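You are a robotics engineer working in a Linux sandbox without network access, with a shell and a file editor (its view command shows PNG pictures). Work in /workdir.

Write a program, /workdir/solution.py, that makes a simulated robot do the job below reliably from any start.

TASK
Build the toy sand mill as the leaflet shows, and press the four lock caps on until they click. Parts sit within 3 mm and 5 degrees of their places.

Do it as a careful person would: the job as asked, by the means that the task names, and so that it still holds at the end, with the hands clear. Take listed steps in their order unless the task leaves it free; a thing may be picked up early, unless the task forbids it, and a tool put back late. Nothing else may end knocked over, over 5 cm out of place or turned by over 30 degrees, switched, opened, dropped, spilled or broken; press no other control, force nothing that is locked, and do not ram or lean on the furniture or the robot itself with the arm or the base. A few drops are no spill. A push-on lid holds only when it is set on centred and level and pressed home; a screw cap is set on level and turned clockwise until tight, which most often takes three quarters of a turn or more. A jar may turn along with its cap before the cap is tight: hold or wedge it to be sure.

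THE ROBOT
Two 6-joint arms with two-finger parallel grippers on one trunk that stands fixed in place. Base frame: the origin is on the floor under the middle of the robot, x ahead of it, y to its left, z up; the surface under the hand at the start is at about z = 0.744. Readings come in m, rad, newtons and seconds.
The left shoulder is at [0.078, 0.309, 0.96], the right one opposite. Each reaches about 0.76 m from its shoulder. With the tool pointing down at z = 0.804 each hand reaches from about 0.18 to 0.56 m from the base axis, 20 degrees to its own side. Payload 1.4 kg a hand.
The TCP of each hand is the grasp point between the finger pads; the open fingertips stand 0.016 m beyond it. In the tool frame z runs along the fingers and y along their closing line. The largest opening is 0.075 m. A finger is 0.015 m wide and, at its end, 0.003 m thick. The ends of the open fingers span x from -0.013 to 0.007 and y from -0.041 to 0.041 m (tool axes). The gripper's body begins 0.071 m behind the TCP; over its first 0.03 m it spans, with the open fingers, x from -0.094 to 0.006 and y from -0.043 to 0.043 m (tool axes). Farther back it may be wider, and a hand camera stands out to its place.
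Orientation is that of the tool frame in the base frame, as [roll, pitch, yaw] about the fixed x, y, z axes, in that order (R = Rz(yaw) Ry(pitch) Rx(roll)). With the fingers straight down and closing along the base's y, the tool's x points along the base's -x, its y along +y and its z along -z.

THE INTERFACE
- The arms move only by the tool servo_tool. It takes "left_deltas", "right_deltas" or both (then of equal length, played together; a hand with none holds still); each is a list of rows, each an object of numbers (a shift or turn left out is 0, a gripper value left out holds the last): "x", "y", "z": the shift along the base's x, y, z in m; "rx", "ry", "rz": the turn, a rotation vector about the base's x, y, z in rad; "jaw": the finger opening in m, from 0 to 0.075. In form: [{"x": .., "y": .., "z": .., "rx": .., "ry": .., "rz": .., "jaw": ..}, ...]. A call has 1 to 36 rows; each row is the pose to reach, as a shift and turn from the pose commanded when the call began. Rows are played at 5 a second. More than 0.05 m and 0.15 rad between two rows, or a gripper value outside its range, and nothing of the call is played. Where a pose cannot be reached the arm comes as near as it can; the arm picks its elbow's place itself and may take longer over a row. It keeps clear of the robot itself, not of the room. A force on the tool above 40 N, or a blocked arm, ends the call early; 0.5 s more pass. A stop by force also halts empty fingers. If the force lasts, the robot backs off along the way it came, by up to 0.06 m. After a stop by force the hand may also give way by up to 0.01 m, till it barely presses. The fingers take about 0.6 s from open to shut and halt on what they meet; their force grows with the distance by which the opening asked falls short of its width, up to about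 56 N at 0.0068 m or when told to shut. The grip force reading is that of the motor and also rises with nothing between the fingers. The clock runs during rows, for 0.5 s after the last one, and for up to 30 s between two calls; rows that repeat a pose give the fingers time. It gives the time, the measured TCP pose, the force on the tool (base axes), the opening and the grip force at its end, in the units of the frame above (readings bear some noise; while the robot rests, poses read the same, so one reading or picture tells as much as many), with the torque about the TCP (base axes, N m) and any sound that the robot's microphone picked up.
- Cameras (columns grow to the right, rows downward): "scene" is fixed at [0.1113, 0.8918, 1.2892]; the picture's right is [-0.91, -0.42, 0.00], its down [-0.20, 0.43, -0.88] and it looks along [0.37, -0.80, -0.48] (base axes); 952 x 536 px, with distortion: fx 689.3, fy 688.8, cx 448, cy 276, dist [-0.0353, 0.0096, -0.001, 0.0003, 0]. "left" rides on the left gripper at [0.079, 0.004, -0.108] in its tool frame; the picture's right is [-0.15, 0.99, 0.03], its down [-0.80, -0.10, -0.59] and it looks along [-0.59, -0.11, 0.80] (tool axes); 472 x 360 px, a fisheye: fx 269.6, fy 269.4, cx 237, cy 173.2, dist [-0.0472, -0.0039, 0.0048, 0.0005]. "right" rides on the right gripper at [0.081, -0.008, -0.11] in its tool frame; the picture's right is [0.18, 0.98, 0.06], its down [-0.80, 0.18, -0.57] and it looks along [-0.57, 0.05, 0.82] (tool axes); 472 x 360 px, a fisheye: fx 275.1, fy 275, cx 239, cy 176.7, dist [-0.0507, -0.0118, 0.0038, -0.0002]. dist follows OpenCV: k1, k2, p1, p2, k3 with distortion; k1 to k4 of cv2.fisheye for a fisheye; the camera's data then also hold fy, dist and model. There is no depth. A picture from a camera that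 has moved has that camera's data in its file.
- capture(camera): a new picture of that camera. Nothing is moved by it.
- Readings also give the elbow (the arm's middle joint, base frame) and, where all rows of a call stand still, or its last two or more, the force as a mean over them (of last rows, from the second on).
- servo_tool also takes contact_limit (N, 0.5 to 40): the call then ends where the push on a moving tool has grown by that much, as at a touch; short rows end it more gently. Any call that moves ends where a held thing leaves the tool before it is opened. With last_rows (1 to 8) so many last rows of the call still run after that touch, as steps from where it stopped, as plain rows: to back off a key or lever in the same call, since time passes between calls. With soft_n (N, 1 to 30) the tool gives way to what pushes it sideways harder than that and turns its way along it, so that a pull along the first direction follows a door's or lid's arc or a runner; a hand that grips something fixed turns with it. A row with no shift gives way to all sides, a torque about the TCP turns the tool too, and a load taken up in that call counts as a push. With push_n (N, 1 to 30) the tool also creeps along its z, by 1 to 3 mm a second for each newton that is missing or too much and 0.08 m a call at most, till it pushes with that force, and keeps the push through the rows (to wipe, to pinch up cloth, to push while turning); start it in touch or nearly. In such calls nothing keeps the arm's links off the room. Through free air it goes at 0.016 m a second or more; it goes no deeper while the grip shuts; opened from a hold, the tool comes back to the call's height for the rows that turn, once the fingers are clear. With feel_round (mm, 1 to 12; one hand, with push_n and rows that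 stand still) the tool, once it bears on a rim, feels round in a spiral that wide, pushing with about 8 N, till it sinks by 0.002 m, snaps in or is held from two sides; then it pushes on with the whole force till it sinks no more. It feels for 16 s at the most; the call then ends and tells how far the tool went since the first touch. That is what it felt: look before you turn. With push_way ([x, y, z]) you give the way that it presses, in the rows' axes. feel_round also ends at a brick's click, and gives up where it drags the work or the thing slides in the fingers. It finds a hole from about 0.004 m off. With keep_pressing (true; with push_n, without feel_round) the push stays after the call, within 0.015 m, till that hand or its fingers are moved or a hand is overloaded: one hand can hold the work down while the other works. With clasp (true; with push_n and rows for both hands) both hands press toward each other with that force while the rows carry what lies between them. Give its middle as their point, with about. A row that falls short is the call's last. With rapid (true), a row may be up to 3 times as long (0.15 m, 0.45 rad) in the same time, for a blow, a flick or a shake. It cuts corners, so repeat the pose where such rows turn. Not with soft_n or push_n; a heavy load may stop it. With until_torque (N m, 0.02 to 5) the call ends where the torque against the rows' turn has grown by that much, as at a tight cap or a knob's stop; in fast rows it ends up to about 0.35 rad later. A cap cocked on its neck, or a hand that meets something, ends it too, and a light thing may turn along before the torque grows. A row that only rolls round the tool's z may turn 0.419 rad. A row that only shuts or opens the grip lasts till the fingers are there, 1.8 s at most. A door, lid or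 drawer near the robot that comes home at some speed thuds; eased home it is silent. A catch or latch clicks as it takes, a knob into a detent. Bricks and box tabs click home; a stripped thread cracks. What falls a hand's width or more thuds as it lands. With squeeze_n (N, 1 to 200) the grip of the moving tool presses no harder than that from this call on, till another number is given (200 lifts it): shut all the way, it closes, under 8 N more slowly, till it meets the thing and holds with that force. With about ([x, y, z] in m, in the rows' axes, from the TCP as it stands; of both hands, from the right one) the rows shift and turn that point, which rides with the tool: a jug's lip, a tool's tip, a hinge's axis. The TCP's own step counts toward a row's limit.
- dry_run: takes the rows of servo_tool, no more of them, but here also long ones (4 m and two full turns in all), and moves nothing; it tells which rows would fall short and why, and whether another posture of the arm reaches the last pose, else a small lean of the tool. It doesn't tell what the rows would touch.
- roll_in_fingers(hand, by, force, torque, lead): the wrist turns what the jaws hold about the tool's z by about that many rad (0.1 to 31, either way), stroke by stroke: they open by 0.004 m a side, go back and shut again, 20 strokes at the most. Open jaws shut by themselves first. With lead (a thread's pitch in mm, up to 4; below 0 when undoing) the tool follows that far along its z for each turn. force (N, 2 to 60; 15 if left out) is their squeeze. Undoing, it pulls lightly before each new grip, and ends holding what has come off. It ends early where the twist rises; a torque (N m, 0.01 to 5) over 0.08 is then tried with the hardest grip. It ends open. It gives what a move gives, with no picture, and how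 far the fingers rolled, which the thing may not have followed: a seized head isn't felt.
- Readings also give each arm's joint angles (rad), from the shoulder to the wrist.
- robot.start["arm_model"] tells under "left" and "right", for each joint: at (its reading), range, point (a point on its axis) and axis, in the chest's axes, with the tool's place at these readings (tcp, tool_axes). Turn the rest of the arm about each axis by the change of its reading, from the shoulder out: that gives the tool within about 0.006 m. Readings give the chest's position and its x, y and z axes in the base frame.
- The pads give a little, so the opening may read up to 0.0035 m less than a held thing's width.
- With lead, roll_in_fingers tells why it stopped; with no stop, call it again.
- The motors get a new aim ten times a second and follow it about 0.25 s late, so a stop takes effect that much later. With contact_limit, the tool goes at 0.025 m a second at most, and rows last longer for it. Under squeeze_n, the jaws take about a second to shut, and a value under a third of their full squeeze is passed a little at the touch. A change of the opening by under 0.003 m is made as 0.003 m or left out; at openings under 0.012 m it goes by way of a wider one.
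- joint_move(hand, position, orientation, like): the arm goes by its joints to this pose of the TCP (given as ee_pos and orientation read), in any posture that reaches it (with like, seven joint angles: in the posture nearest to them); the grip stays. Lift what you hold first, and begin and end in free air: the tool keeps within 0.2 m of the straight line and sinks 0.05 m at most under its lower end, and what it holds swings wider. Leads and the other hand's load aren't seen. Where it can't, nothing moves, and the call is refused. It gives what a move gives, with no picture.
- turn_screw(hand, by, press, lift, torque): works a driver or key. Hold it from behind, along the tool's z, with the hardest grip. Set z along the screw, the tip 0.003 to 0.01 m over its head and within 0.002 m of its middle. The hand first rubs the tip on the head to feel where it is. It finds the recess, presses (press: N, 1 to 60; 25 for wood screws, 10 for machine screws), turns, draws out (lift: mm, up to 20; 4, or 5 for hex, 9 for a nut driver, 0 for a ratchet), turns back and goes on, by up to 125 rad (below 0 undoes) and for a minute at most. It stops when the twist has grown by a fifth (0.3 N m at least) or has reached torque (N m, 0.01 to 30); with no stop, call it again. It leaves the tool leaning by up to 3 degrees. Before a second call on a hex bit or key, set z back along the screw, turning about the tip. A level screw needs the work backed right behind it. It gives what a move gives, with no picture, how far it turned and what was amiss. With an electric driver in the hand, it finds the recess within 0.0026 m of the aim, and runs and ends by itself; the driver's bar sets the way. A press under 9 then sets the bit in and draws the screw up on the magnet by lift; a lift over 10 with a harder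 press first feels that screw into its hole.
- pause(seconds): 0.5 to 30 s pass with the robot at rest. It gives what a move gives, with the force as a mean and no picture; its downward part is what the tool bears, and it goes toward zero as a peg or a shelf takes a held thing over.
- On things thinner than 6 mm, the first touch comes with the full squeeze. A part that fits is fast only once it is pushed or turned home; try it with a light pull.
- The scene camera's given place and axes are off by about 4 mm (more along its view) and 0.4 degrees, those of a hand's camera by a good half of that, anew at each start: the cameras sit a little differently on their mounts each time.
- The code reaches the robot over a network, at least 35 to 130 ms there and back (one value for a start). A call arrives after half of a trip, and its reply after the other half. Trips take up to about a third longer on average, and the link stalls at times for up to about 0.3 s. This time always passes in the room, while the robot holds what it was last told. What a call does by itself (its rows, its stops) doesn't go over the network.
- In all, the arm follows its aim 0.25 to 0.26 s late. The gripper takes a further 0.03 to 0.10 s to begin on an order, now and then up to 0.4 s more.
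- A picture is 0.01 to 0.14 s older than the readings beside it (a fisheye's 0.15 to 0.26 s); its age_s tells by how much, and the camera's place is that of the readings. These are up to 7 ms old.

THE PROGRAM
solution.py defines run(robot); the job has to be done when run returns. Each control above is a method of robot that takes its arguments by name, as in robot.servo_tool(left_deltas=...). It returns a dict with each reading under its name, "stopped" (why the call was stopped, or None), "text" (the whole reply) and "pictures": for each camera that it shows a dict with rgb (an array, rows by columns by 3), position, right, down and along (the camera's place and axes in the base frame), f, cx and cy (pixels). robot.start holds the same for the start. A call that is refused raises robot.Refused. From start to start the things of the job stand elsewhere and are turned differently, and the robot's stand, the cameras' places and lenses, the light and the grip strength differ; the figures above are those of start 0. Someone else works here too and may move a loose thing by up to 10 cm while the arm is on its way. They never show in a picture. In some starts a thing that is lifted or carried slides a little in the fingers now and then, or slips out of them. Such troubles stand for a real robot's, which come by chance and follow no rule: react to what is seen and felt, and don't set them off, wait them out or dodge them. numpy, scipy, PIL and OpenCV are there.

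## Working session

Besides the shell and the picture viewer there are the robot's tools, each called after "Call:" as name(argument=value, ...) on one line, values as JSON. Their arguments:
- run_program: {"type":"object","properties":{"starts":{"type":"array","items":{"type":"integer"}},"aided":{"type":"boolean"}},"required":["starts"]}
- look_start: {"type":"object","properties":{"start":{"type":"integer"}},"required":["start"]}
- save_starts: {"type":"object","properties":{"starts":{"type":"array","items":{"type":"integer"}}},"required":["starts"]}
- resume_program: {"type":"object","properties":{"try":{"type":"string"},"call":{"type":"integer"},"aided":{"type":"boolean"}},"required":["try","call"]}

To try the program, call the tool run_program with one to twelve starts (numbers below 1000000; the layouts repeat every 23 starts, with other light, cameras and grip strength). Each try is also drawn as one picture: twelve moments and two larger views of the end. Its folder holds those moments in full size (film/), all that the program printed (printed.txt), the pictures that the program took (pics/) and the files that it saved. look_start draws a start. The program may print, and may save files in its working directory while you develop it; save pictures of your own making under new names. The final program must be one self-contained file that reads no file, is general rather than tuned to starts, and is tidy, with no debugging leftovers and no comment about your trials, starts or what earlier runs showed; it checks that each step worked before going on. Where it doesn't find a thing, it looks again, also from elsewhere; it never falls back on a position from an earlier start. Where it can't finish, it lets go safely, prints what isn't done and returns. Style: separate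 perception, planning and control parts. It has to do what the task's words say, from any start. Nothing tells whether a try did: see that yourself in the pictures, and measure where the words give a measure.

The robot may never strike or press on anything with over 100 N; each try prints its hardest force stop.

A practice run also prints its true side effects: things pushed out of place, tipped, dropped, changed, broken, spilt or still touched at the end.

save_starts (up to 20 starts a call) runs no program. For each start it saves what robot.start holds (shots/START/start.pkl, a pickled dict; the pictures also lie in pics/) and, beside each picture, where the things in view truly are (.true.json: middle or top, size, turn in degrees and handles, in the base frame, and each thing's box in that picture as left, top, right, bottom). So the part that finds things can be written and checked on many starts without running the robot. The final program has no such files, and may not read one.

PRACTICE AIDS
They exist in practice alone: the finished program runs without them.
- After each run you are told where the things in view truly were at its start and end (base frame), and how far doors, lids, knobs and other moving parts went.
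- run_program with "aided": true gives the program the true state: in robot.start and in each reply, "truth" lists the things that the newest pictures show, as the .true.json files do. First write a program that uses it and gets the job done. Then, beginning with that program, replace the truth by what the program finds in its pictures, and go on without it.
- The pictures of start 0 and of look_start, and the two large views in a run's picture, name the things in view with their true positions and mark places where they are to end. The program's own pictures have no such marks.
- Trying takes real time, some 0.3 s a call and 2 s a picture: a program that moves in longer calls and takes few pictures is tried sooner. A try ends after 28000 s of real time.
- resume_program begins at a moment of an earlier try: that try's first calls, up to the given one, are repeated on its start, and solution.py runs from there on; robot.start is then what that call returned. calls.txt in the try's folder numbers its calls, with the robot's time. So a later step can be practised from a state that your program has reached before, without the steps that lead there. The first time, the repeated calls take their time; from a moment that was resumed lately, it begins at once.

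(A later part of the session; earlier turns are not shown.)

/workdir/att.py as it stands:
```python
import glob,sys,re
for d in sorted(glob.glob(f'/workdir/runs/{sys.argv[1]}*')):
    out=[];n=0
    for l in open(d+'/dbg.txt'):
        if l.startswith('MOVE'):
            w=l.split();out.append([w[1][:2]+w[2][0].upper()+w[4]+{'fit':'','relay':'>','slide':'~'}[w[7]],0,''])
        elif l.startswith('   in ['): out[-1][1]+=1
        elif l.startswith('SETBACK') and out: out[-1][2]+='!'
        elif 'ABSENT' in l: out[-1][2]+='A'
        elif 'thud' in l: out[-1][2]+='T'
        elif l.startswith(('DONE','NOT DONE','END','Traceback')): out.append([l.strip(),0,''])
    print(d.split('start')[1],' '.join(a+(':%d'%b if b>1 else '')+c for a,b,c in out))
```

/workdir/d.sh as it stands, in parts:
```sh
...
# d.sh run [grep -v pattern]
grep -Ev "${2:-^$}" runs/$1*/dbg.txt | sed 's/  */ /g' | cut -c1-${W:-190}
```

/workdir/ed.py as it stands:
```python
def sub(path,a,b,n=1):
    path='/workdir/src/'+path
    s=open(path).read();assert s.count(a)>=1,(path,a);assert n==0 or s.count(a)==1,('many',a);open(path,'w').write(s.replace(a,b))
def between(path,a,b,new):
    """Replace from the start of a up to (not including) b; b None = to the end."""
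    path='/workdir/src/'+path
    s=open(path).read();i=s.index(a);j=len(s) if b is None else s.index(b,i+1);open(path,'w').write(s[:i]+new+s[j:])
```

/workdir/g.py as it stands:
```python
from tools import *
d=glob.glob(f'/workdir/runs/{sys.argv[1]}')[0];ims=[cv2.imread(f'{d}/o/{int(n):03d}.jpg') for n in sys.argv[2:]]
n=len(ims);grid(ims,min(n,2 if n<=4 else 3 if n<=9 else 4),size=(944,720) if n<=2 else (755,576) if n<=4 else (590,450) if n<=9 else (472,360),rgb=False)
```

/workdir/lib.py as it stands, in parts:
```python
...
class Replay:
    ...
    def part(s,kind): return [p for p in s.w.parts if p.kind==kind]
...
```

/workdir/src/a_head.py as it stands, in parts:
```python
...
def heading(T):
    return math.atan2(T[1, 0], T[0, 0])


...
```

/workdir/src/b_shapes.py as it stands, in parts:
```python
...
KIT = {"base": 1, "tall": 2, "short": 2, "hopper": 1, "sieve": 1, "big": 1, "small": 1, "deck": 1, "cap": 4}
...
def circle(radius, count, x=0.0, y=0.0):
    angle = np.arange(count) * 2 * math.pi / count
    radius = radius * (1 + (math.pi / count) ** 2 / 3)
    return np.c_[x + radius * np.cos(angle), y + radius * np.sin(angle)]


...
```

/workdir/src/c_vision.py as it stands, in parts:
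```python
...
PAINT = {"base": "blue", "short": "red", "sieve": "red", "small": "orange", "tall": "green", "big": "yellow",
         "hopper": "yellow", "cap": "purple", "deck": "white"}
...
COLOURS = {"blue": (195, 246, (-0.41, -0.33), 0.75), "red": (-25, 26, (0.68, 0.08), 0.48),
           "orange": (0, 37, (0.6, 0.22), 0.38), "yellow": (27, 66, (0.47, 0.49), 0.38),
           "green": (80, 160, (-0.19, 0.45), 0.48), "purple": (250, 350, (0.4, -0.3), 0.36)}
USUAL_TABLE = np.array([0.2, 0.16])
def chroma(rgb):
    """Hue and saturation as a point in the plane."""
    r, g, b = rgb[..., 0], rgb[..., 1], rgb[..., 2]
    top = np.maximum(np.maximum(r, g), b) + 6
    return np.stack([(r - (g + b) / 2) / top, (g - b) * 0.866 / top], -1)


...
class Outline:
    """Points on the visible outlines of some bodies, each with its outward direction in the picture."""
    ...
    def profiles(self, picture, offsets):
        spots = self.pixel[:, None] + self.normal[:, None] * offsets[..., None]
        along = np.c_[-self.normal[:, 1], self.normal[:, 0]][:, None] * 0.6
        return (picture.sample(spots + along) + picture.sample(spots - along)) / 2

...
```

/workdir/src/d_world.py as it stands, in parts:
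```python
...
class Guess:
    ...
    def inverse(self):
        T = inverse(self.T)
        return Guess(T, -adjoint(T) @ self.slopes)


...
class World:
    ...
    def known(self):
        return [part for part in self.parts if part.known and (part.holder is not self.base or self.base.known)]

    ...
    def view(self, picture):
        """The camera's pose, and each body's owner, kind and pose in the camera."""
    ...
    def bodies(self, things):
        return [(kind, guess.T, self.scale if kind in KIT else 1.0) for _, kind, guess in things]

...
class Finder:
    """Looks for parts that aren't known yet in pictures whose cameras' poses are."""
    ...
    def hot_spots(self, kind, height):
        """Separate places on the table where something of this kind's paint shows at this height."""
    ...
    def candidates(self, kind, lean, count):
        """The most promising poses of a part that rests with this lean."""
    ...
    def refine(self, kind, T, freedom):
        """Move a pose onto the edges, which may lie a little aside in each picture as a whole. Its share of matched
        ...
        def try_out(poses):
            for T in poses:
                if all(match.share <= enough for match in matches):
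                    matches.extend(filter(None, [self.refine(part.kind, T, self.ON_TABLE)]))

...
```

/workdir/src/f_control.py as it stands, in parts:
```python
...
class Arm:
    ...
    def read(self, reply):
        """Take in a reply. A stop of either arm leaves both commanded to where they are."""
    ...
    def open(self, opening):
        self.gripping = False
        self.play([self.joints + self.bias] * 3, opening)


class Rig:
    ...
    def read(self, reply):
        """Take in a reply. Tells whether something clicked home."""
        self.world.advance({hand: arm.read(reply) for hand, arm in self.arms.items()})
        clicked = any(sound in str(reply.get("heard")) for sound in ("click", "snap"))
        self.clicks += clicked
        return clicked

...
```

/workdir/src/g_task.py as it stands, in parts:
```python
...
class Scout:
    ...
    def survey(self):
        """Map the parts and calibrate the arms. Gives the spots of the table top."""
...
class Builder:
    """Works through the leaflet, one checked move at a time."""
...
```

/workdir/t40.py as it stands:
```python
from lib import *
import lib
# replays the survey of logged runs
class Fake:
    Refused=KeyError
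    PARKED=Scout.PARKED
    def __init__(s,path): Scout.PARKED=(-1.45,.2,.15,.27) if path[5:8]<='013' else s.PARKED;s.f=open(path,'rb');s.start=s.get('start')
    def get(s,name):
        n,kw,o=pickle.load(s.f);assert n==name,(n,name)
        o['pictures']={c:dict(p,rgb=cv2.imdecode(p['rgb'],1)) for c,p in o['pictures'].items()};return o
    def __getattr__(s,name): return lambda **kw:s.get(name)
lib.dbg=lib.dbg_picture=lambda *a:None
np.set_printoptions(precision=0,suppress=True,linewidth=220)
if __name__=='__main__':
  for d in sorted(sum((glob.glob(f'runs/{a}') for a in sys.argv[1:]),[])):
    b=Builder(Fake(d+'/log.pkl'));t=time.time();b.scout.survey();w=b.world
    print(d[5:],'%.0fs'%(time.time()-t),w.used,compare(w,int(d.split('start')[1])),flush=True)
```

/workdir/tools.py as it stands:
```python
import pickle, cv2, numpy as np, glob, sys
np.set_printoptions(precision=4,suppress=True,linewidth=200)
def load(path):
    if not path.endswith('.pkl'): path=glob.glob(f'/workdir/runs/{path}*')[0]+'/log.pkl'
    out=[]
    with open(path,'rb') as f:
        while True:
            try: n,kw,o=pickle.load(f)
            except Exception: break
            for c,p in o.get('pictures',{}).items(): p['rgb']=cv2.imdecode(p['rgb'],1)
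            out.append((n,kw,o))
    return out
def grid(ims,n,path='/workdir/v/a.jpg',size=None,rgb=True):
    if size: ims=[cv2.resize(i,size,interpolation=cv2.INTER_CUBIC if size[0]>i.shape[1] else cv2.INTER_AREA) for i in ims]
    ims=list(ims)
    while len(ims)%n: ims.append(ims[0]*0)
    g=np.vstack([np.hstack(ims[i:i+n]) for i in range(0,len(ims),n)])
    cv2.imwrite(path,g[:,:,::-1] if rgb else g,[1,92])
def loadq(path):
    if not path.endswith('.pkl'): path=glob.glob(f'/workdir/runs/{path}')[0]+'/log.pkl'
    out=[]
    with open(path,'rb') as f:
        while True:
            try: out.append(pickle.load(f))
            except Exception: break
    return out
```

```bash
cd /workdir && cp -r src bak/src_022; python3 att.py 022; for s in 131 137 139 141 142; do echo "== $s"; grep -B4 -A1 SETBACK runs/022_start$s/dbg.txt | sed 's/  */ /g; s/array//g' | cut -c1-130; grep "examined\|INSPECT gone \['" runs/022_start$s/dbg.txt | cut -c1-90; done
```

```text
131 baR30~ deR0~! shL20> shR30 shL20> shR30 biR30 taL30 taL20> taR30 smL20> smR30 deR55> deR38 caR38:3 caR30 caR45:2 caR30 hoR38 siR38 DONE [] [] END wall 1266 cpu 92
136 shL20 shL30 biL10 taL20 taL20 smR20 deL38 caR20 caL30 caR20 caL38 hoR30 siL20 DONE [] [] END wall 841 cpu 46
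137 shL20 shL10 biR20! biR20:2 taL20 taL20 smL20 deR20 caL20 caL30 caR30 caR38 hoR30 siR30 DONE [] [] END wall 838 cpu 67
138 shL20 shL20 biR38:2 taL20 taL20 smL10 deR38 caL20 caL30 caL38 caR38:6! caR36> caL20 hoL20 siR38 DONE [] [] END wall 1114 cpu 59
139 shL30 shL30 biR45> biR20 taL20 taL20 smL38> smR20 deR30 caR20 caR30 caR20 caR30! caR38 hoR51 siR30 DONE [] [] END wall 1032 cpu 66
140 shL10 shL38 biL30 taL20 taL30 smL30 deR20> deL30 caL20 caL30 caL38 caR45 hoL30 siL30 DONE [] [] END wall 778 cpu 48
141 shL20 shL20 biR30 taL20 taL20 smR20> smL20:2 deR30! deR30! deR30:2 caL20 caL30 caL20 caL38 hoL20 siL20 DONE [] [] END wall 838 cpu 44
142 shL20 shL10 biL10 taL20 taL20 smL20! deL38 caL30! caL30 caL30 caL30 caR20> caL20 hoL31 siL30 DONE [] [] END wall 922 cpu 80
== 131
 settle [-0.6 0.2 -1. -5.5 -5.1 -5.9]
 regain deck
 pic 20 right deck 183/0.65
 pic 21 scene deck 47/0.00
SETBACK the top deck isn't where it was
 looking for deck [ 741. -213. 740.9] 0.13
   examined deck True [ 741.3 -213.3  741.1] lean 0 []
   examined deck True [ 741.  -213.2  741.3] lean 0 []
== 137
 RESULT [-0.1 0.2 0.3 3. 9.9 -1.9] [0.2 0.3 0.6]
MOVE big right tilt 20 width 33 fit cost 1.1 [ 541.7 -386.2 768.5] -> [333.3 117. 788.4] call 70 wall 152 cpu 16
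 regain big
 pic 34 right big 123/0.00
SETBACK the big paddle wheel isn't where it was
 looking for big [ 541.8 -386.3 768.5] 0.13
   examined big True [ 480.4 -310.6  769.3] lean 0 []
   examined big True [ 479.9 -310.3  769. ] lean 1 []
   INSPECT gone ['big'] [('short', array([0.3, 0.1, 0.3])), ('short', array([0.1, 0.1, 0.2
== 139
 settle [ -0.9 0.2 2.6 -2.5 -5.8 -31.4]
 regain tall
 pic 148 right cap 29/1.00 base 0/0.00 tall 4/0.75
 pic 149 scene cap 7/0.71 base 69/1.00 tall 4/0.29
SETBACK the tall side frame isn't where it was
 pic 150 right base 36/1.00 tall 47/1.00 tall 41/0.95 short 30/1.00 short 21/1.00 big 59/0.75 small 22/0.59 deck 74/0.89 cap 15/1.
   examined cap True [ 355.2 -277.8  749.9] lean 0 []
   examined cap True [ 355.3 -277.7  749.8] lean 0 []
== 141
 RESULT [ 0.6 1.3 0.9 -73.9 -14.5 -23. ] [1.2 1.3 1. ]
MOVE deck right tilt 30 width 48 fit cost 0.5 [ 489.3 -117.3 748.2] -> [452.8 69.9 900.2] call 210 wall 405 cpu 24
 regain deck
 pic 85 right deck 151/0.99
SETBACK the top deck has moved
MOVE deck right tilt 30 width 48 fit cost 0.9 [ 561.7 -102. 747. ] -> [452.3 69.6 900.1] call 215 wall 416 cpu 25
 pic 86 right deck 203/0.98
SETBACK the top deck has moved
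MOVE deck right tilt 30 width 48 fit cost 1.2 [573.1 -99.6 747.1] -> [452.4 69.7 900.1] call 217 wall 421 cpu 26
== 142
 push 3 [ 2.2 -0.5 -0.3 -0.2 -31. 2.3] [-0.8 0.1 0. ]
 pic 86 left small 96/0.80 base 29/1.00 tall 126/0.97 tall 120/0.98
 pic 87 scene small 19/0.84 base 71/0.96 tall 111/0.98 tall 66/0.96
 RESULT [ -0.7 0.6 0. -14.2 241.8 1.1] [0.6 0.3 0.3]
SETBACK no way is seen to fit a top deck
 looking for deck [710. 114.4 819.4] 0.13
--
 RESULT [-1.8 0.7 0.2 -5.2 -2.8 -7. ] [1.3 0.2 0.3]
MOVE cap left tilt 30 width 18 fit cost 1.0 [274.3 -25.7 753.1] -> [564. 264.2 907.2] call 241 wall 490 cpu 49
 regain cap
 pic 106 left cap 36/0.00
SETBACK the lock cap isn't where it was
 looking for cap [274.3 -25.7 760.6] 0.13
   examined deck False [ -0.    0.  762.9] lean 0 []
   examined deck True [606.  -10.4 763.3] lean 0 []
   examined deck True [709.8 114.3 818.7] lean 114 []
   examined deck True [609.3  -9.9 763.3] lean 0 []
   examined deck True [610.1  -9.9 763.4] lean 0 []
   examined cap True [304.3 -91.2 760.6] lean 0 []
   examined cap True [304.4 -91.1 760.7] lean 0 []
```

```bash
cd /workdir && sed -n '1,45p' runs/022_start142/dbg.txt | grep -v "pic [0-9]* [a-z]* $" | sed 's/  */ /g; s/array//g' | cut -c1-130; python3 g.py 022_start142 1 5 6 10 11 22 23 24 26
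```

```text
missing ['deck'] scale 0.9903
 looking for deck [ -0. 0. 762.9] 0.13
 examined deck False [ -0. 0. 762.9] lean 0 []
 looking for deck [526.9 225.8 775.2] 0.16
 pic 14 left deck 62/0.94
 pic 15 scene deck 52/0.74
 pic 16 left deck 70/1.00
 pic 17 scene deck 52/0.74
 examined deck True [606. -10.4 763.3] lean 0 []
 looking for deck [606. -10.4 763.3] 0.1333156408326064
 pic 18 left deck 0/0.00
 pic 19 scene deck 12/1.00
 pic 20 right deck 0/0.00
 pic 21 scene deck 20/1.00
 examined deck True [709.8 114.3 818.7] lean 114 []
MOVE short left tilt 20 width 9 fit cost 0.3 [526.8 439.3 752.2] -> [526.3 260.3 763.4] call 41 wall 112 cpu 25
 pic 22 left short 136/0.98
 pic 23 left short 139/0.96
 seen [ 2.1 -2.5 0.5 1.3 -8.8 -5.5]
 settle [-0. -0.4 -0.4 10.7 2.5 12.8]
 gap 8.7 of 9.4
 pic 24 left short 113/0.95
 pic 25 scene short 46/0.98
 in hand [-0.2 -0.3 -0.2 7.1 7.2 10. ] gap 8.7
 pic 26 left short 111/1.00 base 152/0.96
 pic 27 scene short 74/0.99 base 87/0.98
 settle [-1.1 0. -0.5 0.5 5.3 -3.1]
 settle [ 0.1 -0.4 2. -0.4 -0.5 -3. ]
 pic 28 left short 112/0.96 base 178/0.93
 pic 29 scene short 73/0.99 base 72/0.96
 seen [-0.3 -0.4 1.9 -0.4 1.5 -3.2]
 in [-0.5 0.3 -0.6 0.2 -8.2 -6. ] [-1.1 -0.1 0.9]
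```

View /workdir/v/a.jpg

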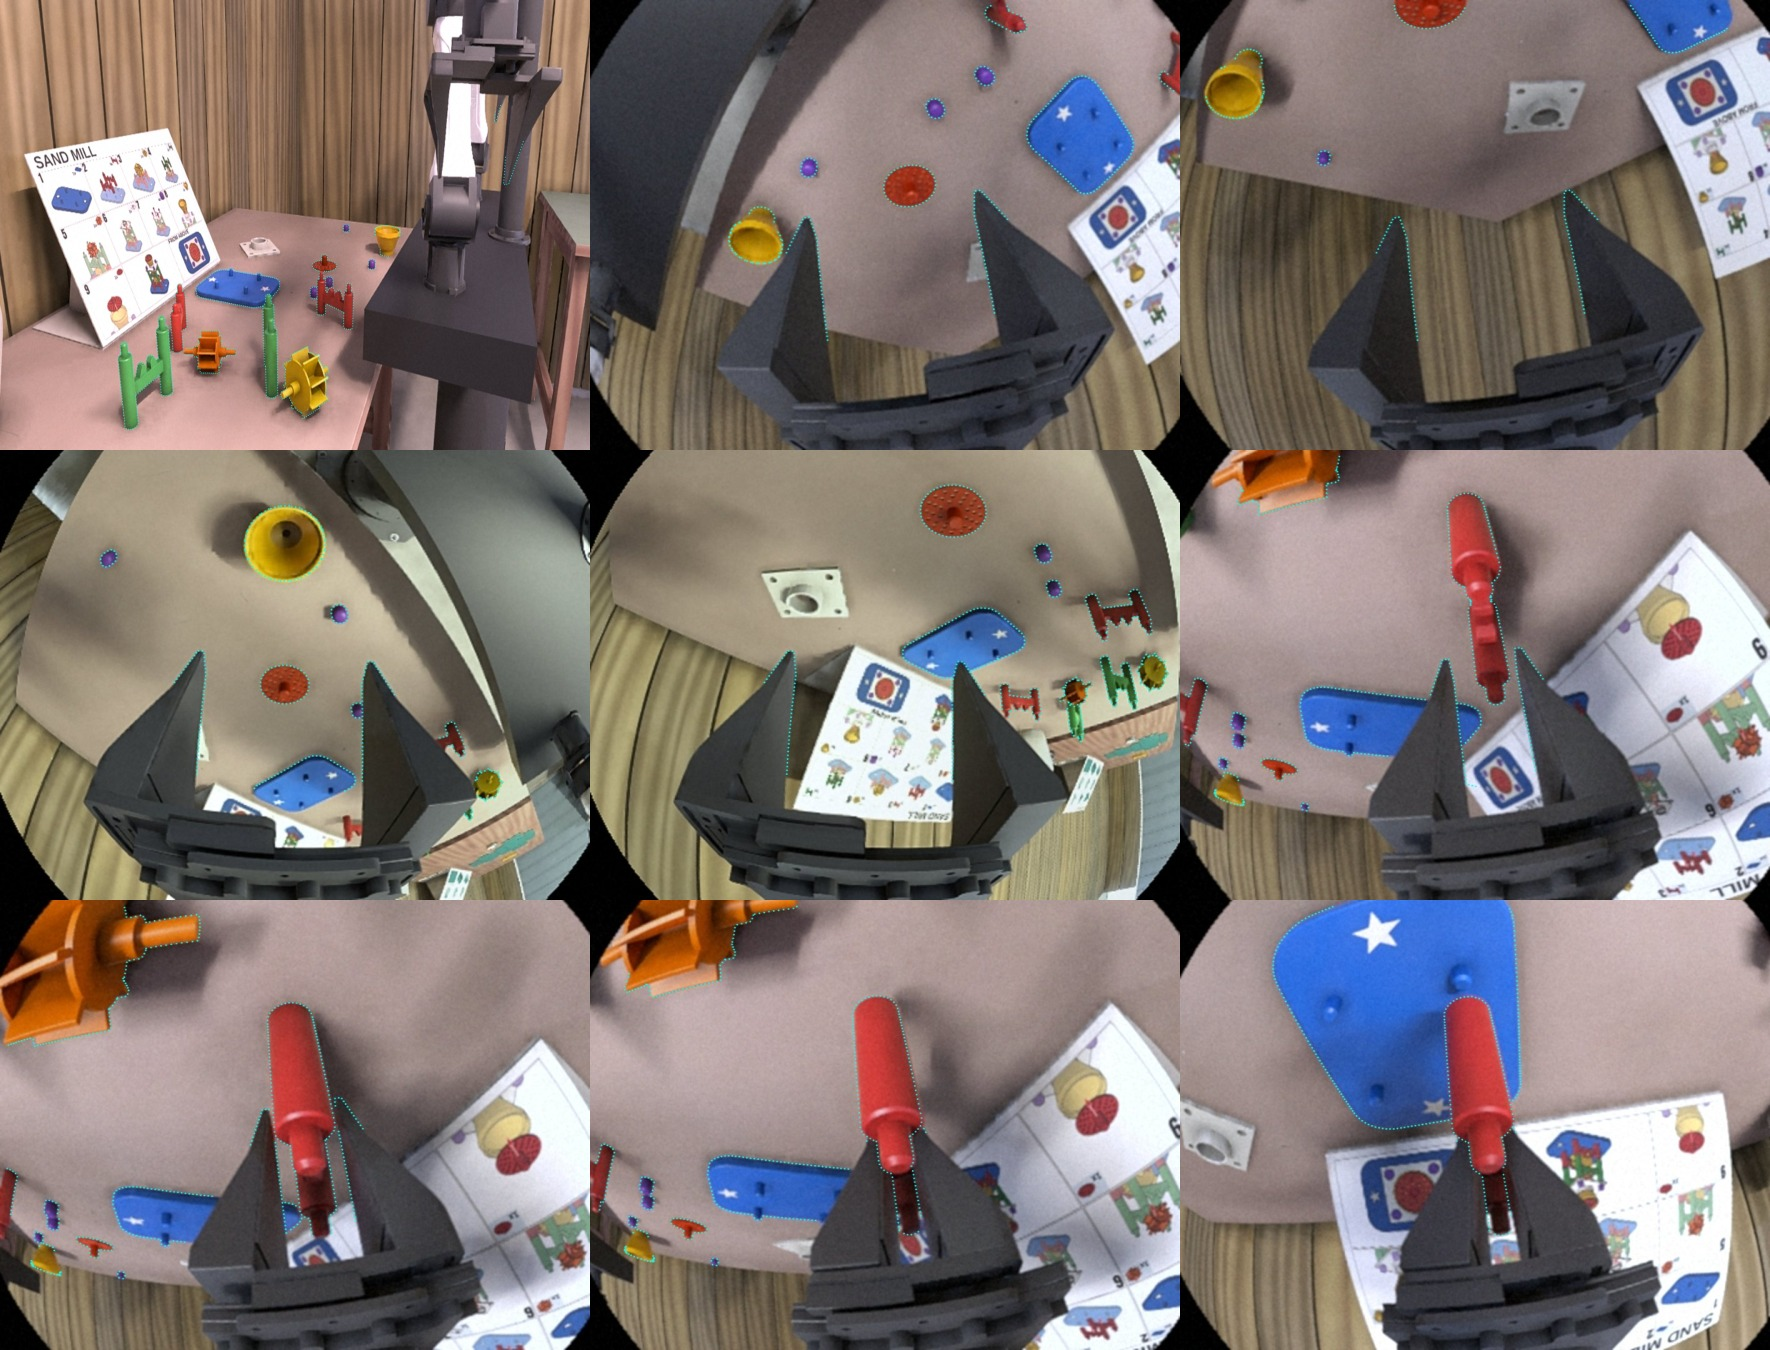

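```bash
cd /workdir && sed -n '549,762p' src/d_world.py; SRC=bak/src_020 python3 t40.py 022_start142
```

```text
    def hot_spots(self, kind, height):
        """Separate places on the table where something of this kind's paint shows at this height."""
        x, y = np.meshgrid(np.arange(0.1, 0.92, 0.008), np.arange(-0.95, 0.95, 0.008))
        spots = level(np.c_[x.ravel(), y.ravel()], height)
        support = self.support(spots, PAINT[kind]).reshape(x.shape)
        support = ndimage.uniform_filter(support, {"base": 13, "deck": 9, "hopper": 4, "sieve": 3}.get(kind, 1)).ravel()
        spots, support = spots[support > -0.6], support[support > -0.6]
        support[self.taken(spots, 0.004) | (self.votes(spots, [PAINT[kind]])[0] < 0.3)] = -9
        radius = SHAPES[kind].radius
        around = self.bare_table((spots[:, None, :2] + circle(radius + 0.012, 12)).reshape(-1, 2))
        doubt = np.maximum(0.65 - around.reshape(-1, 12).mean(1), 0)
        if kind == "deck":
            doubt += np.maximum(self.support(spots + 0.09 * EZ, "white") + 0.3, 0)
        support -= doubt
        for _ in range(5):
            if support.max(initial=-9) < -0.8:
                return
            best = support.argmax()
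            support[np.linalg.norm(spots - spots[best], axis=1) < max(0.8 * radius, 0.018)] = -9
            yield spots[best] * [1, 1, 0], doubt[best]

    def candidates(self, kind, lean, count):
        """The most promising poses of a part that rests with this lean."""
        world, shape = self.world, SHAPES[kind]
        rest = pose(turn=rot(EX * lean))
        rest = shifted(rest, -apply(rest, shape.centre * world.scale))
        rest[2, 3] += world.table_height - apply(rest, shape.corners * world.scale)[:, 2].min()
        probes = apply(rest, shape.spread(28, 0.002) * world.scale)
        core = shape.spread(200, 0.002)
        core = apply(rest, core[np.linalg.norm(core - shape.centre, axis=1).argmin()] * world.scale)
        upright = abs(math.sin(lean)) < 0.01
        yaws = [0.0] if kind in ROUND and upright else np.radians(np.arange(0, 180 if upright else 360, 12))
        turned = np.array([probes @ rot(EZ * yaw).T for yaw in yaws])
        grid = level(np.array(list(itertools.product(range(-2, 3), repeat=2))), 0)
        scored = []
        for spot, doubt in self.hot_spots(kind, core[2]):
            spots = np.tile(spot, (len(yaws), 1))
            for step in np.array([0.3, 0.15, 0.06]) * min(shape.radius, 0.055):
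                points = spots[:, None, None] + step * grid[:, None] + turned[:, None]
                score = self.support(points.reshape(-1, 3), PAINT[kind]).reshape(points.shape[:3]).mean(2)
                spots = spots + step * grid[(score - 0.001 * (grid ** 2).sum(1)).argmax(1)]
            score = score.max(1)
            peaks = np.flatnonzero(score >= ndimage.maximum_filter1d(score, 5, mode="wrap"))
            peaks = peaks[np.argsort(-score[peaks])[:2]]
            scored += [(score[i] - doubt, spots[i], yaws[i]) for i in peaks
                       if score[i] > -0.4 and self.taken(spots[i] + turned[i], 0.0).mean() < 0.2]
        return [pose(spot, rot(EZ * yaw)) @ rest for _, spot, yaw in sorted(scored, key=lambda s: -s[0])[:count]]

    def taken(self, points, margin):
        return clearances(self.world, self.world.known(), points, margin + 0.001) < margin

    def views(self, kind, T):
        """The pictures that show most of a part at this pose, each with its view of the room and the other bodies."""
        scale, scene, views = self.world.scale, self.world.scene(), []
        for picture, robot in zip(self.pictures, self.robot_bodies):
            if picture.inside(picture.locate(apply(T, [SHAPES[kind].centre])))[0]:
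                eye = inverse(picture.camera)
                others = [(part.kind, eye @ place, scale) for part, place in scene] + robot
                views.append((len(Outline(picture, [(kind, eye @ T, scale)] + others, [0]).body), picture, eye, others))
        return [view[1:] for view in sorted(views, key=lambda view: -view[0])[:4] if view[0] >= 8]

    def refine(self, kind, T, freedom):
        """Move a pose onto the edges, which may lie a little aside in each picture as a whole. Its share of matched
        edges tells whether there is such a part; the finer grade tells similar poses apart."""
        scale, views = self.world.scale, self.views(kind, T)
        for reach in (9.0, 5.0, 3.0, 3.0):
            H, g, matched, exact = np.diag([1e3] * 3 + [5.0] * 3)[freedom][:, freedom], 0, [], []
            for picture, eye, others in views:
                bodies = [(kind, eye @ T, scale)] + others
                outline = Outline(picture, bodies, [0])
                outline.seek(picture, bodies, reach)
                residual, slopes, weight, good = outline.equations(0, eye @ T, scale, -0.18, reach / 3.6)
                slopes = slopes[:, :6] @ adjoint(eye @ pose(T[:3, 3]))[:, freedom]
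                aside, rest = np.c_[outline.normal, np.full(len(good), 0.3)], np.c_[slopes, residual]
                rest -= aside @ np.linalg.solve(aside.T * weight @ aside + 2 * np.eye(3), aside.T * weight @ rest)
                H, g = H + slopes.T * weight @ rest[:, :-1], g + slopes.T * weight @ rest[:, -1]
                matched.append(good)
                exact += list(outline.weight / (1 + (rest[:, -1] / (0.5 + outline.vague)) ** 2))
            shares = sorted(good.sum() / max(len(good), 1) for good in matched)
            if sum(shares) <= 0.3 * len(shares):
                return None
            T = moved(T, -np.linalg.solve(H, g) @ np.eye(6)[freedom])
        probes = apply(T, SHAPES[kind].spread(28, 0.002) * scale)
        buried = self.taken(probes, -0.001) | (probes[:, 2] < self.world.table_height - 0.002)
        if sum(map(np.sum, matched)) < self.least_edges or buried.mean() > 0.05:
            return None
        hole = sum(hole_evidence(picture, T) for picture, _, _ in views) if kind == "cap" else 0.0
        return Match(sum(exact) / (len(exact) + 10) + 0.1 * hole, np.mean(shares[len(shares) // 3:]), T)

    def resting_matches(self, part, lean, enough):
        """Matches of a part that rests on the table with this lean, until one has a large enough share."""
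        matches = []

        def try_out(poses):
            for T in poses:
                if all(match.share <= enough for match in matches):
                    matches.extend(filter(None, [self.refine(part.kind, T, self.ON_TABLE)]))

        last = self.world.resting(part, self.world.where(part))
        try_out(self.candidates(part.kind, lean, 5) + [last] * int(abs(lean_of(part.kind, last) - lean) < 0.03))
        T = best_pose(matches, 0.4)
        if T is not None and (part.kind not in ROUND or abs(T[2, 2]) < 0.99):
            centre = apply(T, part.shape.centre * self.world.scale)
            yaws = np.radians(np.arange(22.5, 180 if T[2, 2] > 0.99 else 360, 22.5))
            try_out(pose(centre, rot(EZ * yaw)) @ shifted(T, -centre) for yaw in yaws)
        return matches

    def lying_matches(self, part, enough):
        return [match for lean in LEANS[part.kind] for match in self.resting_matches(part, lean, enough)]

    def tumbled_matches(self, part, silhouettes):
        """Matches of a part that may lean or lie on others. They have to be clearly better than resting ones."""
        poses = tumbled_poses(self.world, part, silhouettes)
        for count in (6, 3, 3):
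            matches = filter(None, (self.refine(part.kind, T, self.ANYHOW) for T in poses))
            matches = sorted(matches, key=lambda match: -match.grade)[:count]
            poses = [match.T for match in matches]
        return [match._replace(grade=match.grade - 0.07) for match in matches]


def best_pose(matches, least_share):
    matches = [match for match in matches if match.share > least_share]
    return max(matches, key=lambda match: match.grade).T if matches else None


def hole_evidence(picture, T):
    """From -0.5 to 1: whether the hole of a cap at this pose shows darker than the rim on all sides of it."""
    if unit(apply(inverse(T), picture.camera[:3, 3]))[2] > -0.3:
        return 0.0
    rings = [picture.locate(apply(T, level(circle(radius * MM, 8), 0))) for radius in (0.5 * PIN_RADIUS, CAP_RADIUS - 2)]
    hole, rim = np.log(picture.sample(np.array(rings)).max(2) + 8)
    return np.clip(2 * (np.median(rim) - np.median(hole)) - 0.5, -0.5, 1)


def tumbled_poses(world, part, silhouettes):
    """Unlike poses, turned any way, in which a part covers its colour: the survivors of rounds of random changes."""
    rng, shape, table = world.rng, part.shape, world.table_height
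    probes = (shape.spread(64, 0.002) - shape.centre) * world.scale
    votes = lambda points: sum(silhouette.votes(points) for silhouette in silhouettes) - 2.0 * (points[:, 2] < table)
    spots = world.middle(part) * [1, 1, 0] + rng.uniform([-0.13, -0.13, table], [0.13, 0.13, table + 0.24], (200000, 3))
    spots = spots[np.argsort(spots[:, 2] - votes(spots))[:200]]
    turns = Rotation.from_quat(rng.normal(size=(4000, 4))).as_matrix()
    centres = rng.choice(spots, len(turns)) - np.einsum("nij,nj->ni", turns, rng.choice(probes, len(turns)))
    for survivors in np.geomspace(2000, 32, 24).astype(int):
        brood = max(4000 // len(turns), 2)
        steps = rng.normal(size=(len(turns), brood, 6)) * rng.uniform(0.1, 1, (len(turns), brood, 1)) ** 2
        steps[:, 0] = 0
        centres = centres[:, None] + 0.15 * shape.radius * steps[..., :3]
        turns = Rotation.from_rotvec(0.3 * steps[..., 3:].reshape(-1, 3)).as_matrix().reshape(-1, brood, 3, 3) @ turns[:, None]
        points = centres[:, :, None] + probes @ turns.swapaxes(2, 3)
        score = votes(points.reshape(-1, 3)).reshape(points.shape[:3]).mean(2)
        order = np.argsort(-score.max(1))
        centres, turns = (family[order, score[order].argmax(1)] for family in (centres, turns))
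        niches = np.c_[(centres - centres[0]) / shape.radius, 2 * turns[:, :, 1 if part.kind in WHEELS else 2]]
        best = np.sort(np.unique(np.rint(niches).astype(int), axis=0, return_index=True)[1])[:survivors]
        centres, turns = centres[best], turns[best]
    return [pose(centre, turn) @ pose(-shape.centre * world.scale) for centre, turn in zip(centres, turns)]


def find_base(world, pictures):
    """Make the base known from the one picture that shows it best, and give that picture."""
    x, P, now = world.x.copy(), world.P.copy(), world.postures
    best = (45, None, None)
    for picture in pictures:
        for T in Finder(world, [picture]).candidates("base", 0.0, 2):
            world.lay(world.base, T, 6.0)
            world.observe(picture)
            count, share = picture.matches.get(world.base, (0, 0.0))
            if share > 0.8 and abs(world.scale - 1) < 0.08:
                best = max(best, (count * share ** 3, picture, T), key=lambda b: b[0])
            world.x, world.P, world.postures, world.base.known = x.copy(), P.copy(), now, False
            picture.camera, world.tints[picture.name] = picture.stated, []
        if best[0] > 90:
            break
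    if best[1] is not None:
        world.lay(world.base, best[2], 6.0)
    return best[1]


def make_map(world, pictures):
    """Calibrate the cameras on the base, then find the other parts and calibrate on them too."""
    now = world.postures
    if not world.base.known:
        seed = find_base(world, pictures)
        if seed is None:
            return
        centre = world.where(world.base)[None, :3, 3]
        off_centre = lambda p: (p is not seed) * np.linalg.norm((p.locate(centre)[0] - p.middle) / p.focal + [0, 0.25])
        for picture in sorted(pictures, key=off_centre):
            x, P = world.x.copy(), world.P.copy()
            world.observe(picture)
            count, share = picture.matches.get(world.base, (0, 0.0))
            if count < 25 or share < 0.7:
                world.x, world.P = x, P
                picture.matches = {}
    for least in (0.7, 0.66, 0.62, 0.62):
        for picture in pictures:
            world.advance(picture.postures)
            if len(picture.matches) < 3:
                picture.camera = world.view(picture)[0]
        aligned = {picture.name for picture in pictures if landmarks(picture)[1]}
        finder = Finder(world, [picture for picture in pictures if picture.name in aligned])
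        for part in world.parts:
            enough = 1.0 if part.kind == "deck" else 0.9
            T = None if part.known else best_pose(finder.resting_matches(part, 0.0, enough), least)
            if T is not None:
                world.lay(part, T)
        calibrated = aligned >= set(HANDS)
        world.replay(sorted(pictures, key=lambda p: (p.name != "scene", p.name not in aligned)), 0.1 if calibrated else 1.0)
        if calibrated and len(world.known()) == len(world.parts):
            break
    world.advance(now)


022_start142 12s 220 missing ['deck'] dz 2.6 ds -0.0043 gauge 7.8mm 1.0034 worst 0.6 mm (base) yaw 1.0
```

```bash
cd /workdir && cat > t87.py <<'E'
from t40 import *
import lib
np.set_printoptions(precision=2)
keep=[]
mm=lib.make_map
def m2(w,p): keep[:]=p;mm(w,p)
lib.make_map=m2
b=Builder(Fake('runs/'+sys.argv[1]+'/log.pkl'));b.scout.survey();w=b.world
deck=[p for p in w.parts if p.kind=='deck'][0];deck.known=False
f=Finder(w,keep)
print([(p.name[0],p.table) for p in keep[:3]])
print([(s,round(d,2)) for s,d in f.hot_spots('deck',w.table_height+.003)])
for T in f.candidates('deck',0.,5):
    m=f.refine('deck',T,f.ON_TABLE);print(T[:3,3],round(np.degrees(heading(T))),m and (m.grade,m.share))
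grid([np.dstack([l['white']]*3) for l in f.likes[:12]],4,size=(400,300))
E
python3 t87.py 022_start142 | sed 's/np.float64//g;s/array//g'
```

```text
[('s', ([0.22, 0.02], dtype=float32)), ('l', ([0.11, 0.01], dtype=float32)), ('r', ([0.13, 0.11], dtype=float32))]
[(([0.6, 0. , 0. ]), (0.0)), (([0.68, 0.45, 0.  ]), (0.32)), (([0.84, 0.28, 0.  ]), (0.69)), (([0.75, 0.32, 0.  ]), (0.65)), (([0.72, 0.27, 0.  ]), (0.65))]
[0.72 0.42 0.75] 168 None
[0.69 0.41 0.75] 96 ((0.34670655347655877), (0.49783786109498135))
[0.76 0.3  0.75] 60 None
[0.7  0.29 0.75] 96 ((0.28463165816421454), (0.4101238892528962))
[0.76 0.4  0.75] 48 None
```

View /workdir/v/a.jpg

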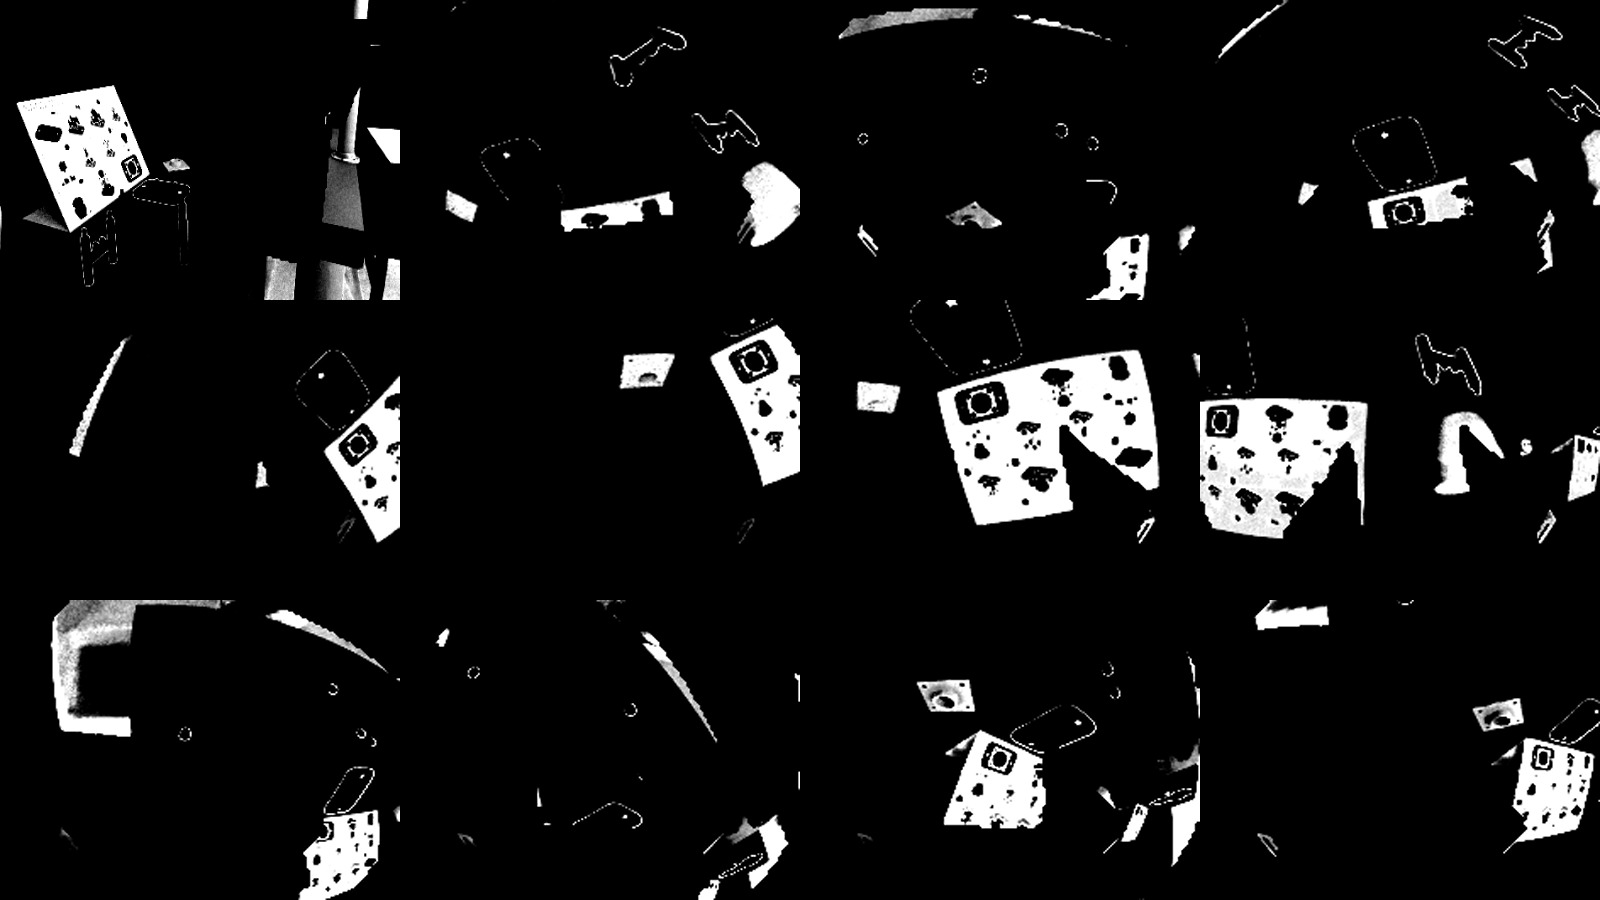

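```bash
cd /workdir && cat > t88.py <<'E'
from t40 import *
import lib
keep=[];out=[]
mm=lib.make_map
def m2(w,p): keep[:]=p;mm(w,p)
lib.make_map=m2
seen=set()
for d in sorted(sum((glob.glob(f'runs/{a}') for a in sys.argv[2:]),[])):
    if d.split('start')[1] in seen: continue
    seen.add(d.split('start')[1])
    b=Builder(Fake(d+'/log.pkl'));b.scout.survey();w=b.world;C=collections.defaultdict(list);Tb={}
    for pic in keep:
        w.postures=pic.postures;cam,th=w.view(pic)
        B=[(kd,inverse(pic.camera)@cam@T if kd in KIT else T,s) for kd,T,s in w.bodies(th)]
        ol=Outline(pic,B,range(len(w.known())));rgb=ol.profiles(pic,np.array([[-3.]]))[:,0];Tb[pic.name]=pic.table
        for k,c,m in zip(ol.body,rgb,ol.is_mark):
            if not m: C[pic.name,B[k][0]].append(c)
    out.append((d[5:],Tb,{k:np.array(v) for k,v in C.items()}))
pickle.dump(out,open(sys.argv[1],'wb'))
E
timeout 570 python3 t88.py dat/col_a.pkl '013*' '014*' '015*' '020*' & timeout 570 python3 t88.py dat/col_b.pkl '016*' '021*' '022*'; wait
cat > t89.py <<'E'
from lib import *
D=sum((pickle.load(open(f,'rb')) for f in sorted(glob.glob('dat/col_*.pkl'))),[]);ims=[]
for S,kinds in ((1400,['deck']),(480,list(KIT))):
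    im=np.full((900,900,3),255,np.uint8);o=300 if S>1000 else 450
    P=lambda c:tuple(int(v) for v in (o+c[0]*S,900-o-c[1]*S))
    for g in np.arange(-.9,.91,.1): cv2.line(im,P((g,-1)),P((g,1)),(225,)*3 if abs(g)>.01 else (0,0,0));cv2.line(im,P((-1,g)),P((1,g)),(225,)*3 if abs(g)>.01 else (0,0,0))
    col={'blue':(0,0,255),'red':(255,0,0),'orange':(255,120,0),'yellow':(190,170,0),'green':(0,160,0),'purple':(180,0,200),'white':(0,0,0)}
    for run,Tb,C in D:
        for (cam,k),v in C.items():
            if k in kinds and len(v)>8:
                c=np.median(chroma(v),0);cv2.circle(im,P(c),2,col[PAINT[k]],-1);cv2.circle(im,P(Tb[cam]),3,(150,100,50),-1)
                if S>1000: cv2.line(im,P(c),P(Tb[cam]),(0,150,200))
    cv2.circle(im,P(USUAL_TABLE),int(.19*S),(255,0,0))
    if S<1000:
        for p,(lo,hi,*_) in COLOURS.items():
            for a in np.radians([lo,hi]): cv2.line(im,P((.3*np.cos(a),.3*np.sin(a))),P((np.cos(a),np.sin(a))),col[p])
    ims.append(im)
grid(ims,2,size=(800,800))
E
python3 t89.py
```

```text
Traceback (most recent call last):
  File "/workdir/t88.py", line 15, in <module>
    ol=Outline(pic,B,range(len(w.known())));rgb=ol.profiles(pic,np.array([[-3.]]))[:,0];Tb[pic.name]=pic.table
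                                                ~~~~~~~~~~~^^^^^^^^^^^^^^^^^^^^^^^
  File "/workdir/src/c_vision.py", line 229, in profiles
    return (picture.sample(spots + along) + picture.sample(spots - along)) / 2
            ~~~~~~~~~~~~~~^^^^^^^^^^^^^^^
  File "/workdir/src/c_vision.py", line 94, in sample
    return cv2.remap(self.rgb, pixels.astype(np.float32), None, cv2.INTER_LINEAR,
           ~~~~~~~~~^^^^^^^^^^^^^^^^^^^^^^^^^^^^^^^^^^^^^^^^^^^^^^^^^^^^^^^^^^^^^
cv2.error: OpenCV(4.12.0) /io/opencv/modules/imgproc/src/imgwarp.cpp:1703: error: (-215:Assertion failed) !_map1.empty() in function 'remap'

Traceback (most recent call last):
  File "/workdir/t88.py", line 15, in <module>
    ol=Outline(pic,B,range(len(w.known())));rgb=ol.profiles(pic,np.array([[-3.]]))[:,0];Tb[pic.name]=pic.table
                                                ~~~~~~~~~~~^^^^^^^^^^^^^^^^^^^^^^^
  File "/workdir/src/c_vision.py", line 229, in profiles
    return (picture.sample(spots + along) + picture.sample(spots - along)) / 2
            ~~~~~~~~~~~~~~^^^^^^^^^^^^^^^
  File "/workdir/src/c_vision.py", line 94, in sample
    return cv2.remap(self.rgb, pixels.astype(np.float32), None, cv2.INTER_LINEAR,
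           ~~~~~~~~~^^^^^^^^^^^^^^^^^^^^^^^^^^^^^^^^^^^^^^^^^^^^^^^^^^^^^^^^^^^^^
cv2.error: OpenCV(4.12.0) /io/opencv/modules/imgproc/src/imgwarp.cpp:1703: error: (-215:Assertion failed) !_map1.empty() in function 'remap'
```

View /workdir/v/a.jpg

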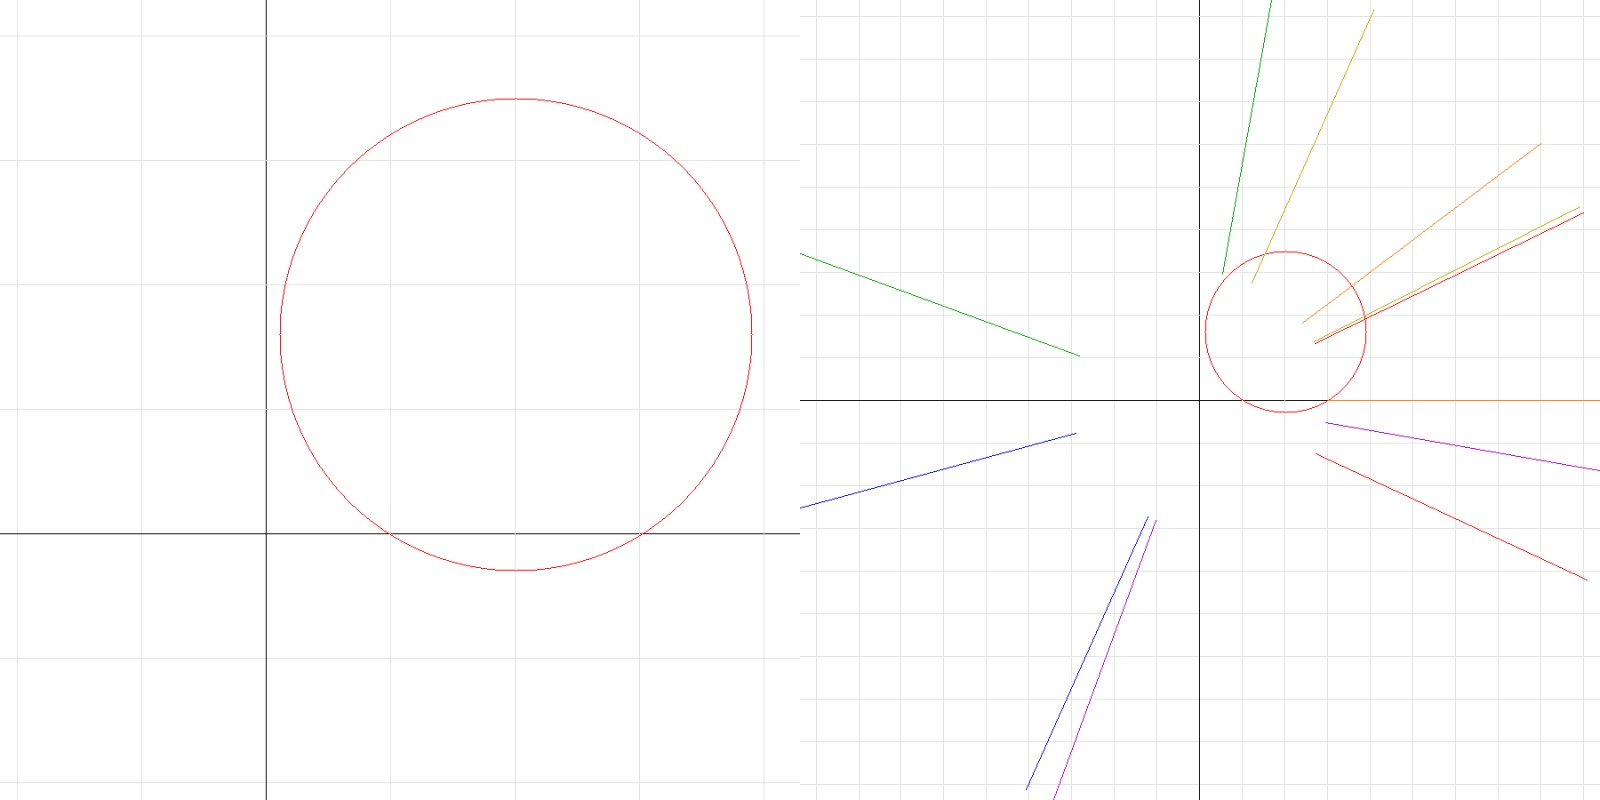

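```bash
cd /workdir && python3 - <<'E'
from ed import *
sub('d_world.py','scored += [(score[i] - doubt, spots[i]','scored += [(score[i] - 2 * doubt, spots[i]')
sub('d_world.py','try_out(self.candidates(part.kind, lean, 5)','try_out(self.candidates(part.kind, lean, 6)')
s=open('t88.py').read().replace("ol=Outline(pic,B,range(len(w.known())));rgb=","ol=Outline(pic,B,range(len(w.known())))\n        if not len(ol.body): continue\n        rgb=");open('t88.py','w').write(s)
E
timeout 570 python3 t88.py dat/col_a.pkl '013*' '014*' '015*' '020*' & timeout 570 python3 t88.py dat/col_b.pkl '016*' '021*' '022*'; wait; python3 t89.py
```

```text
(no output)
```

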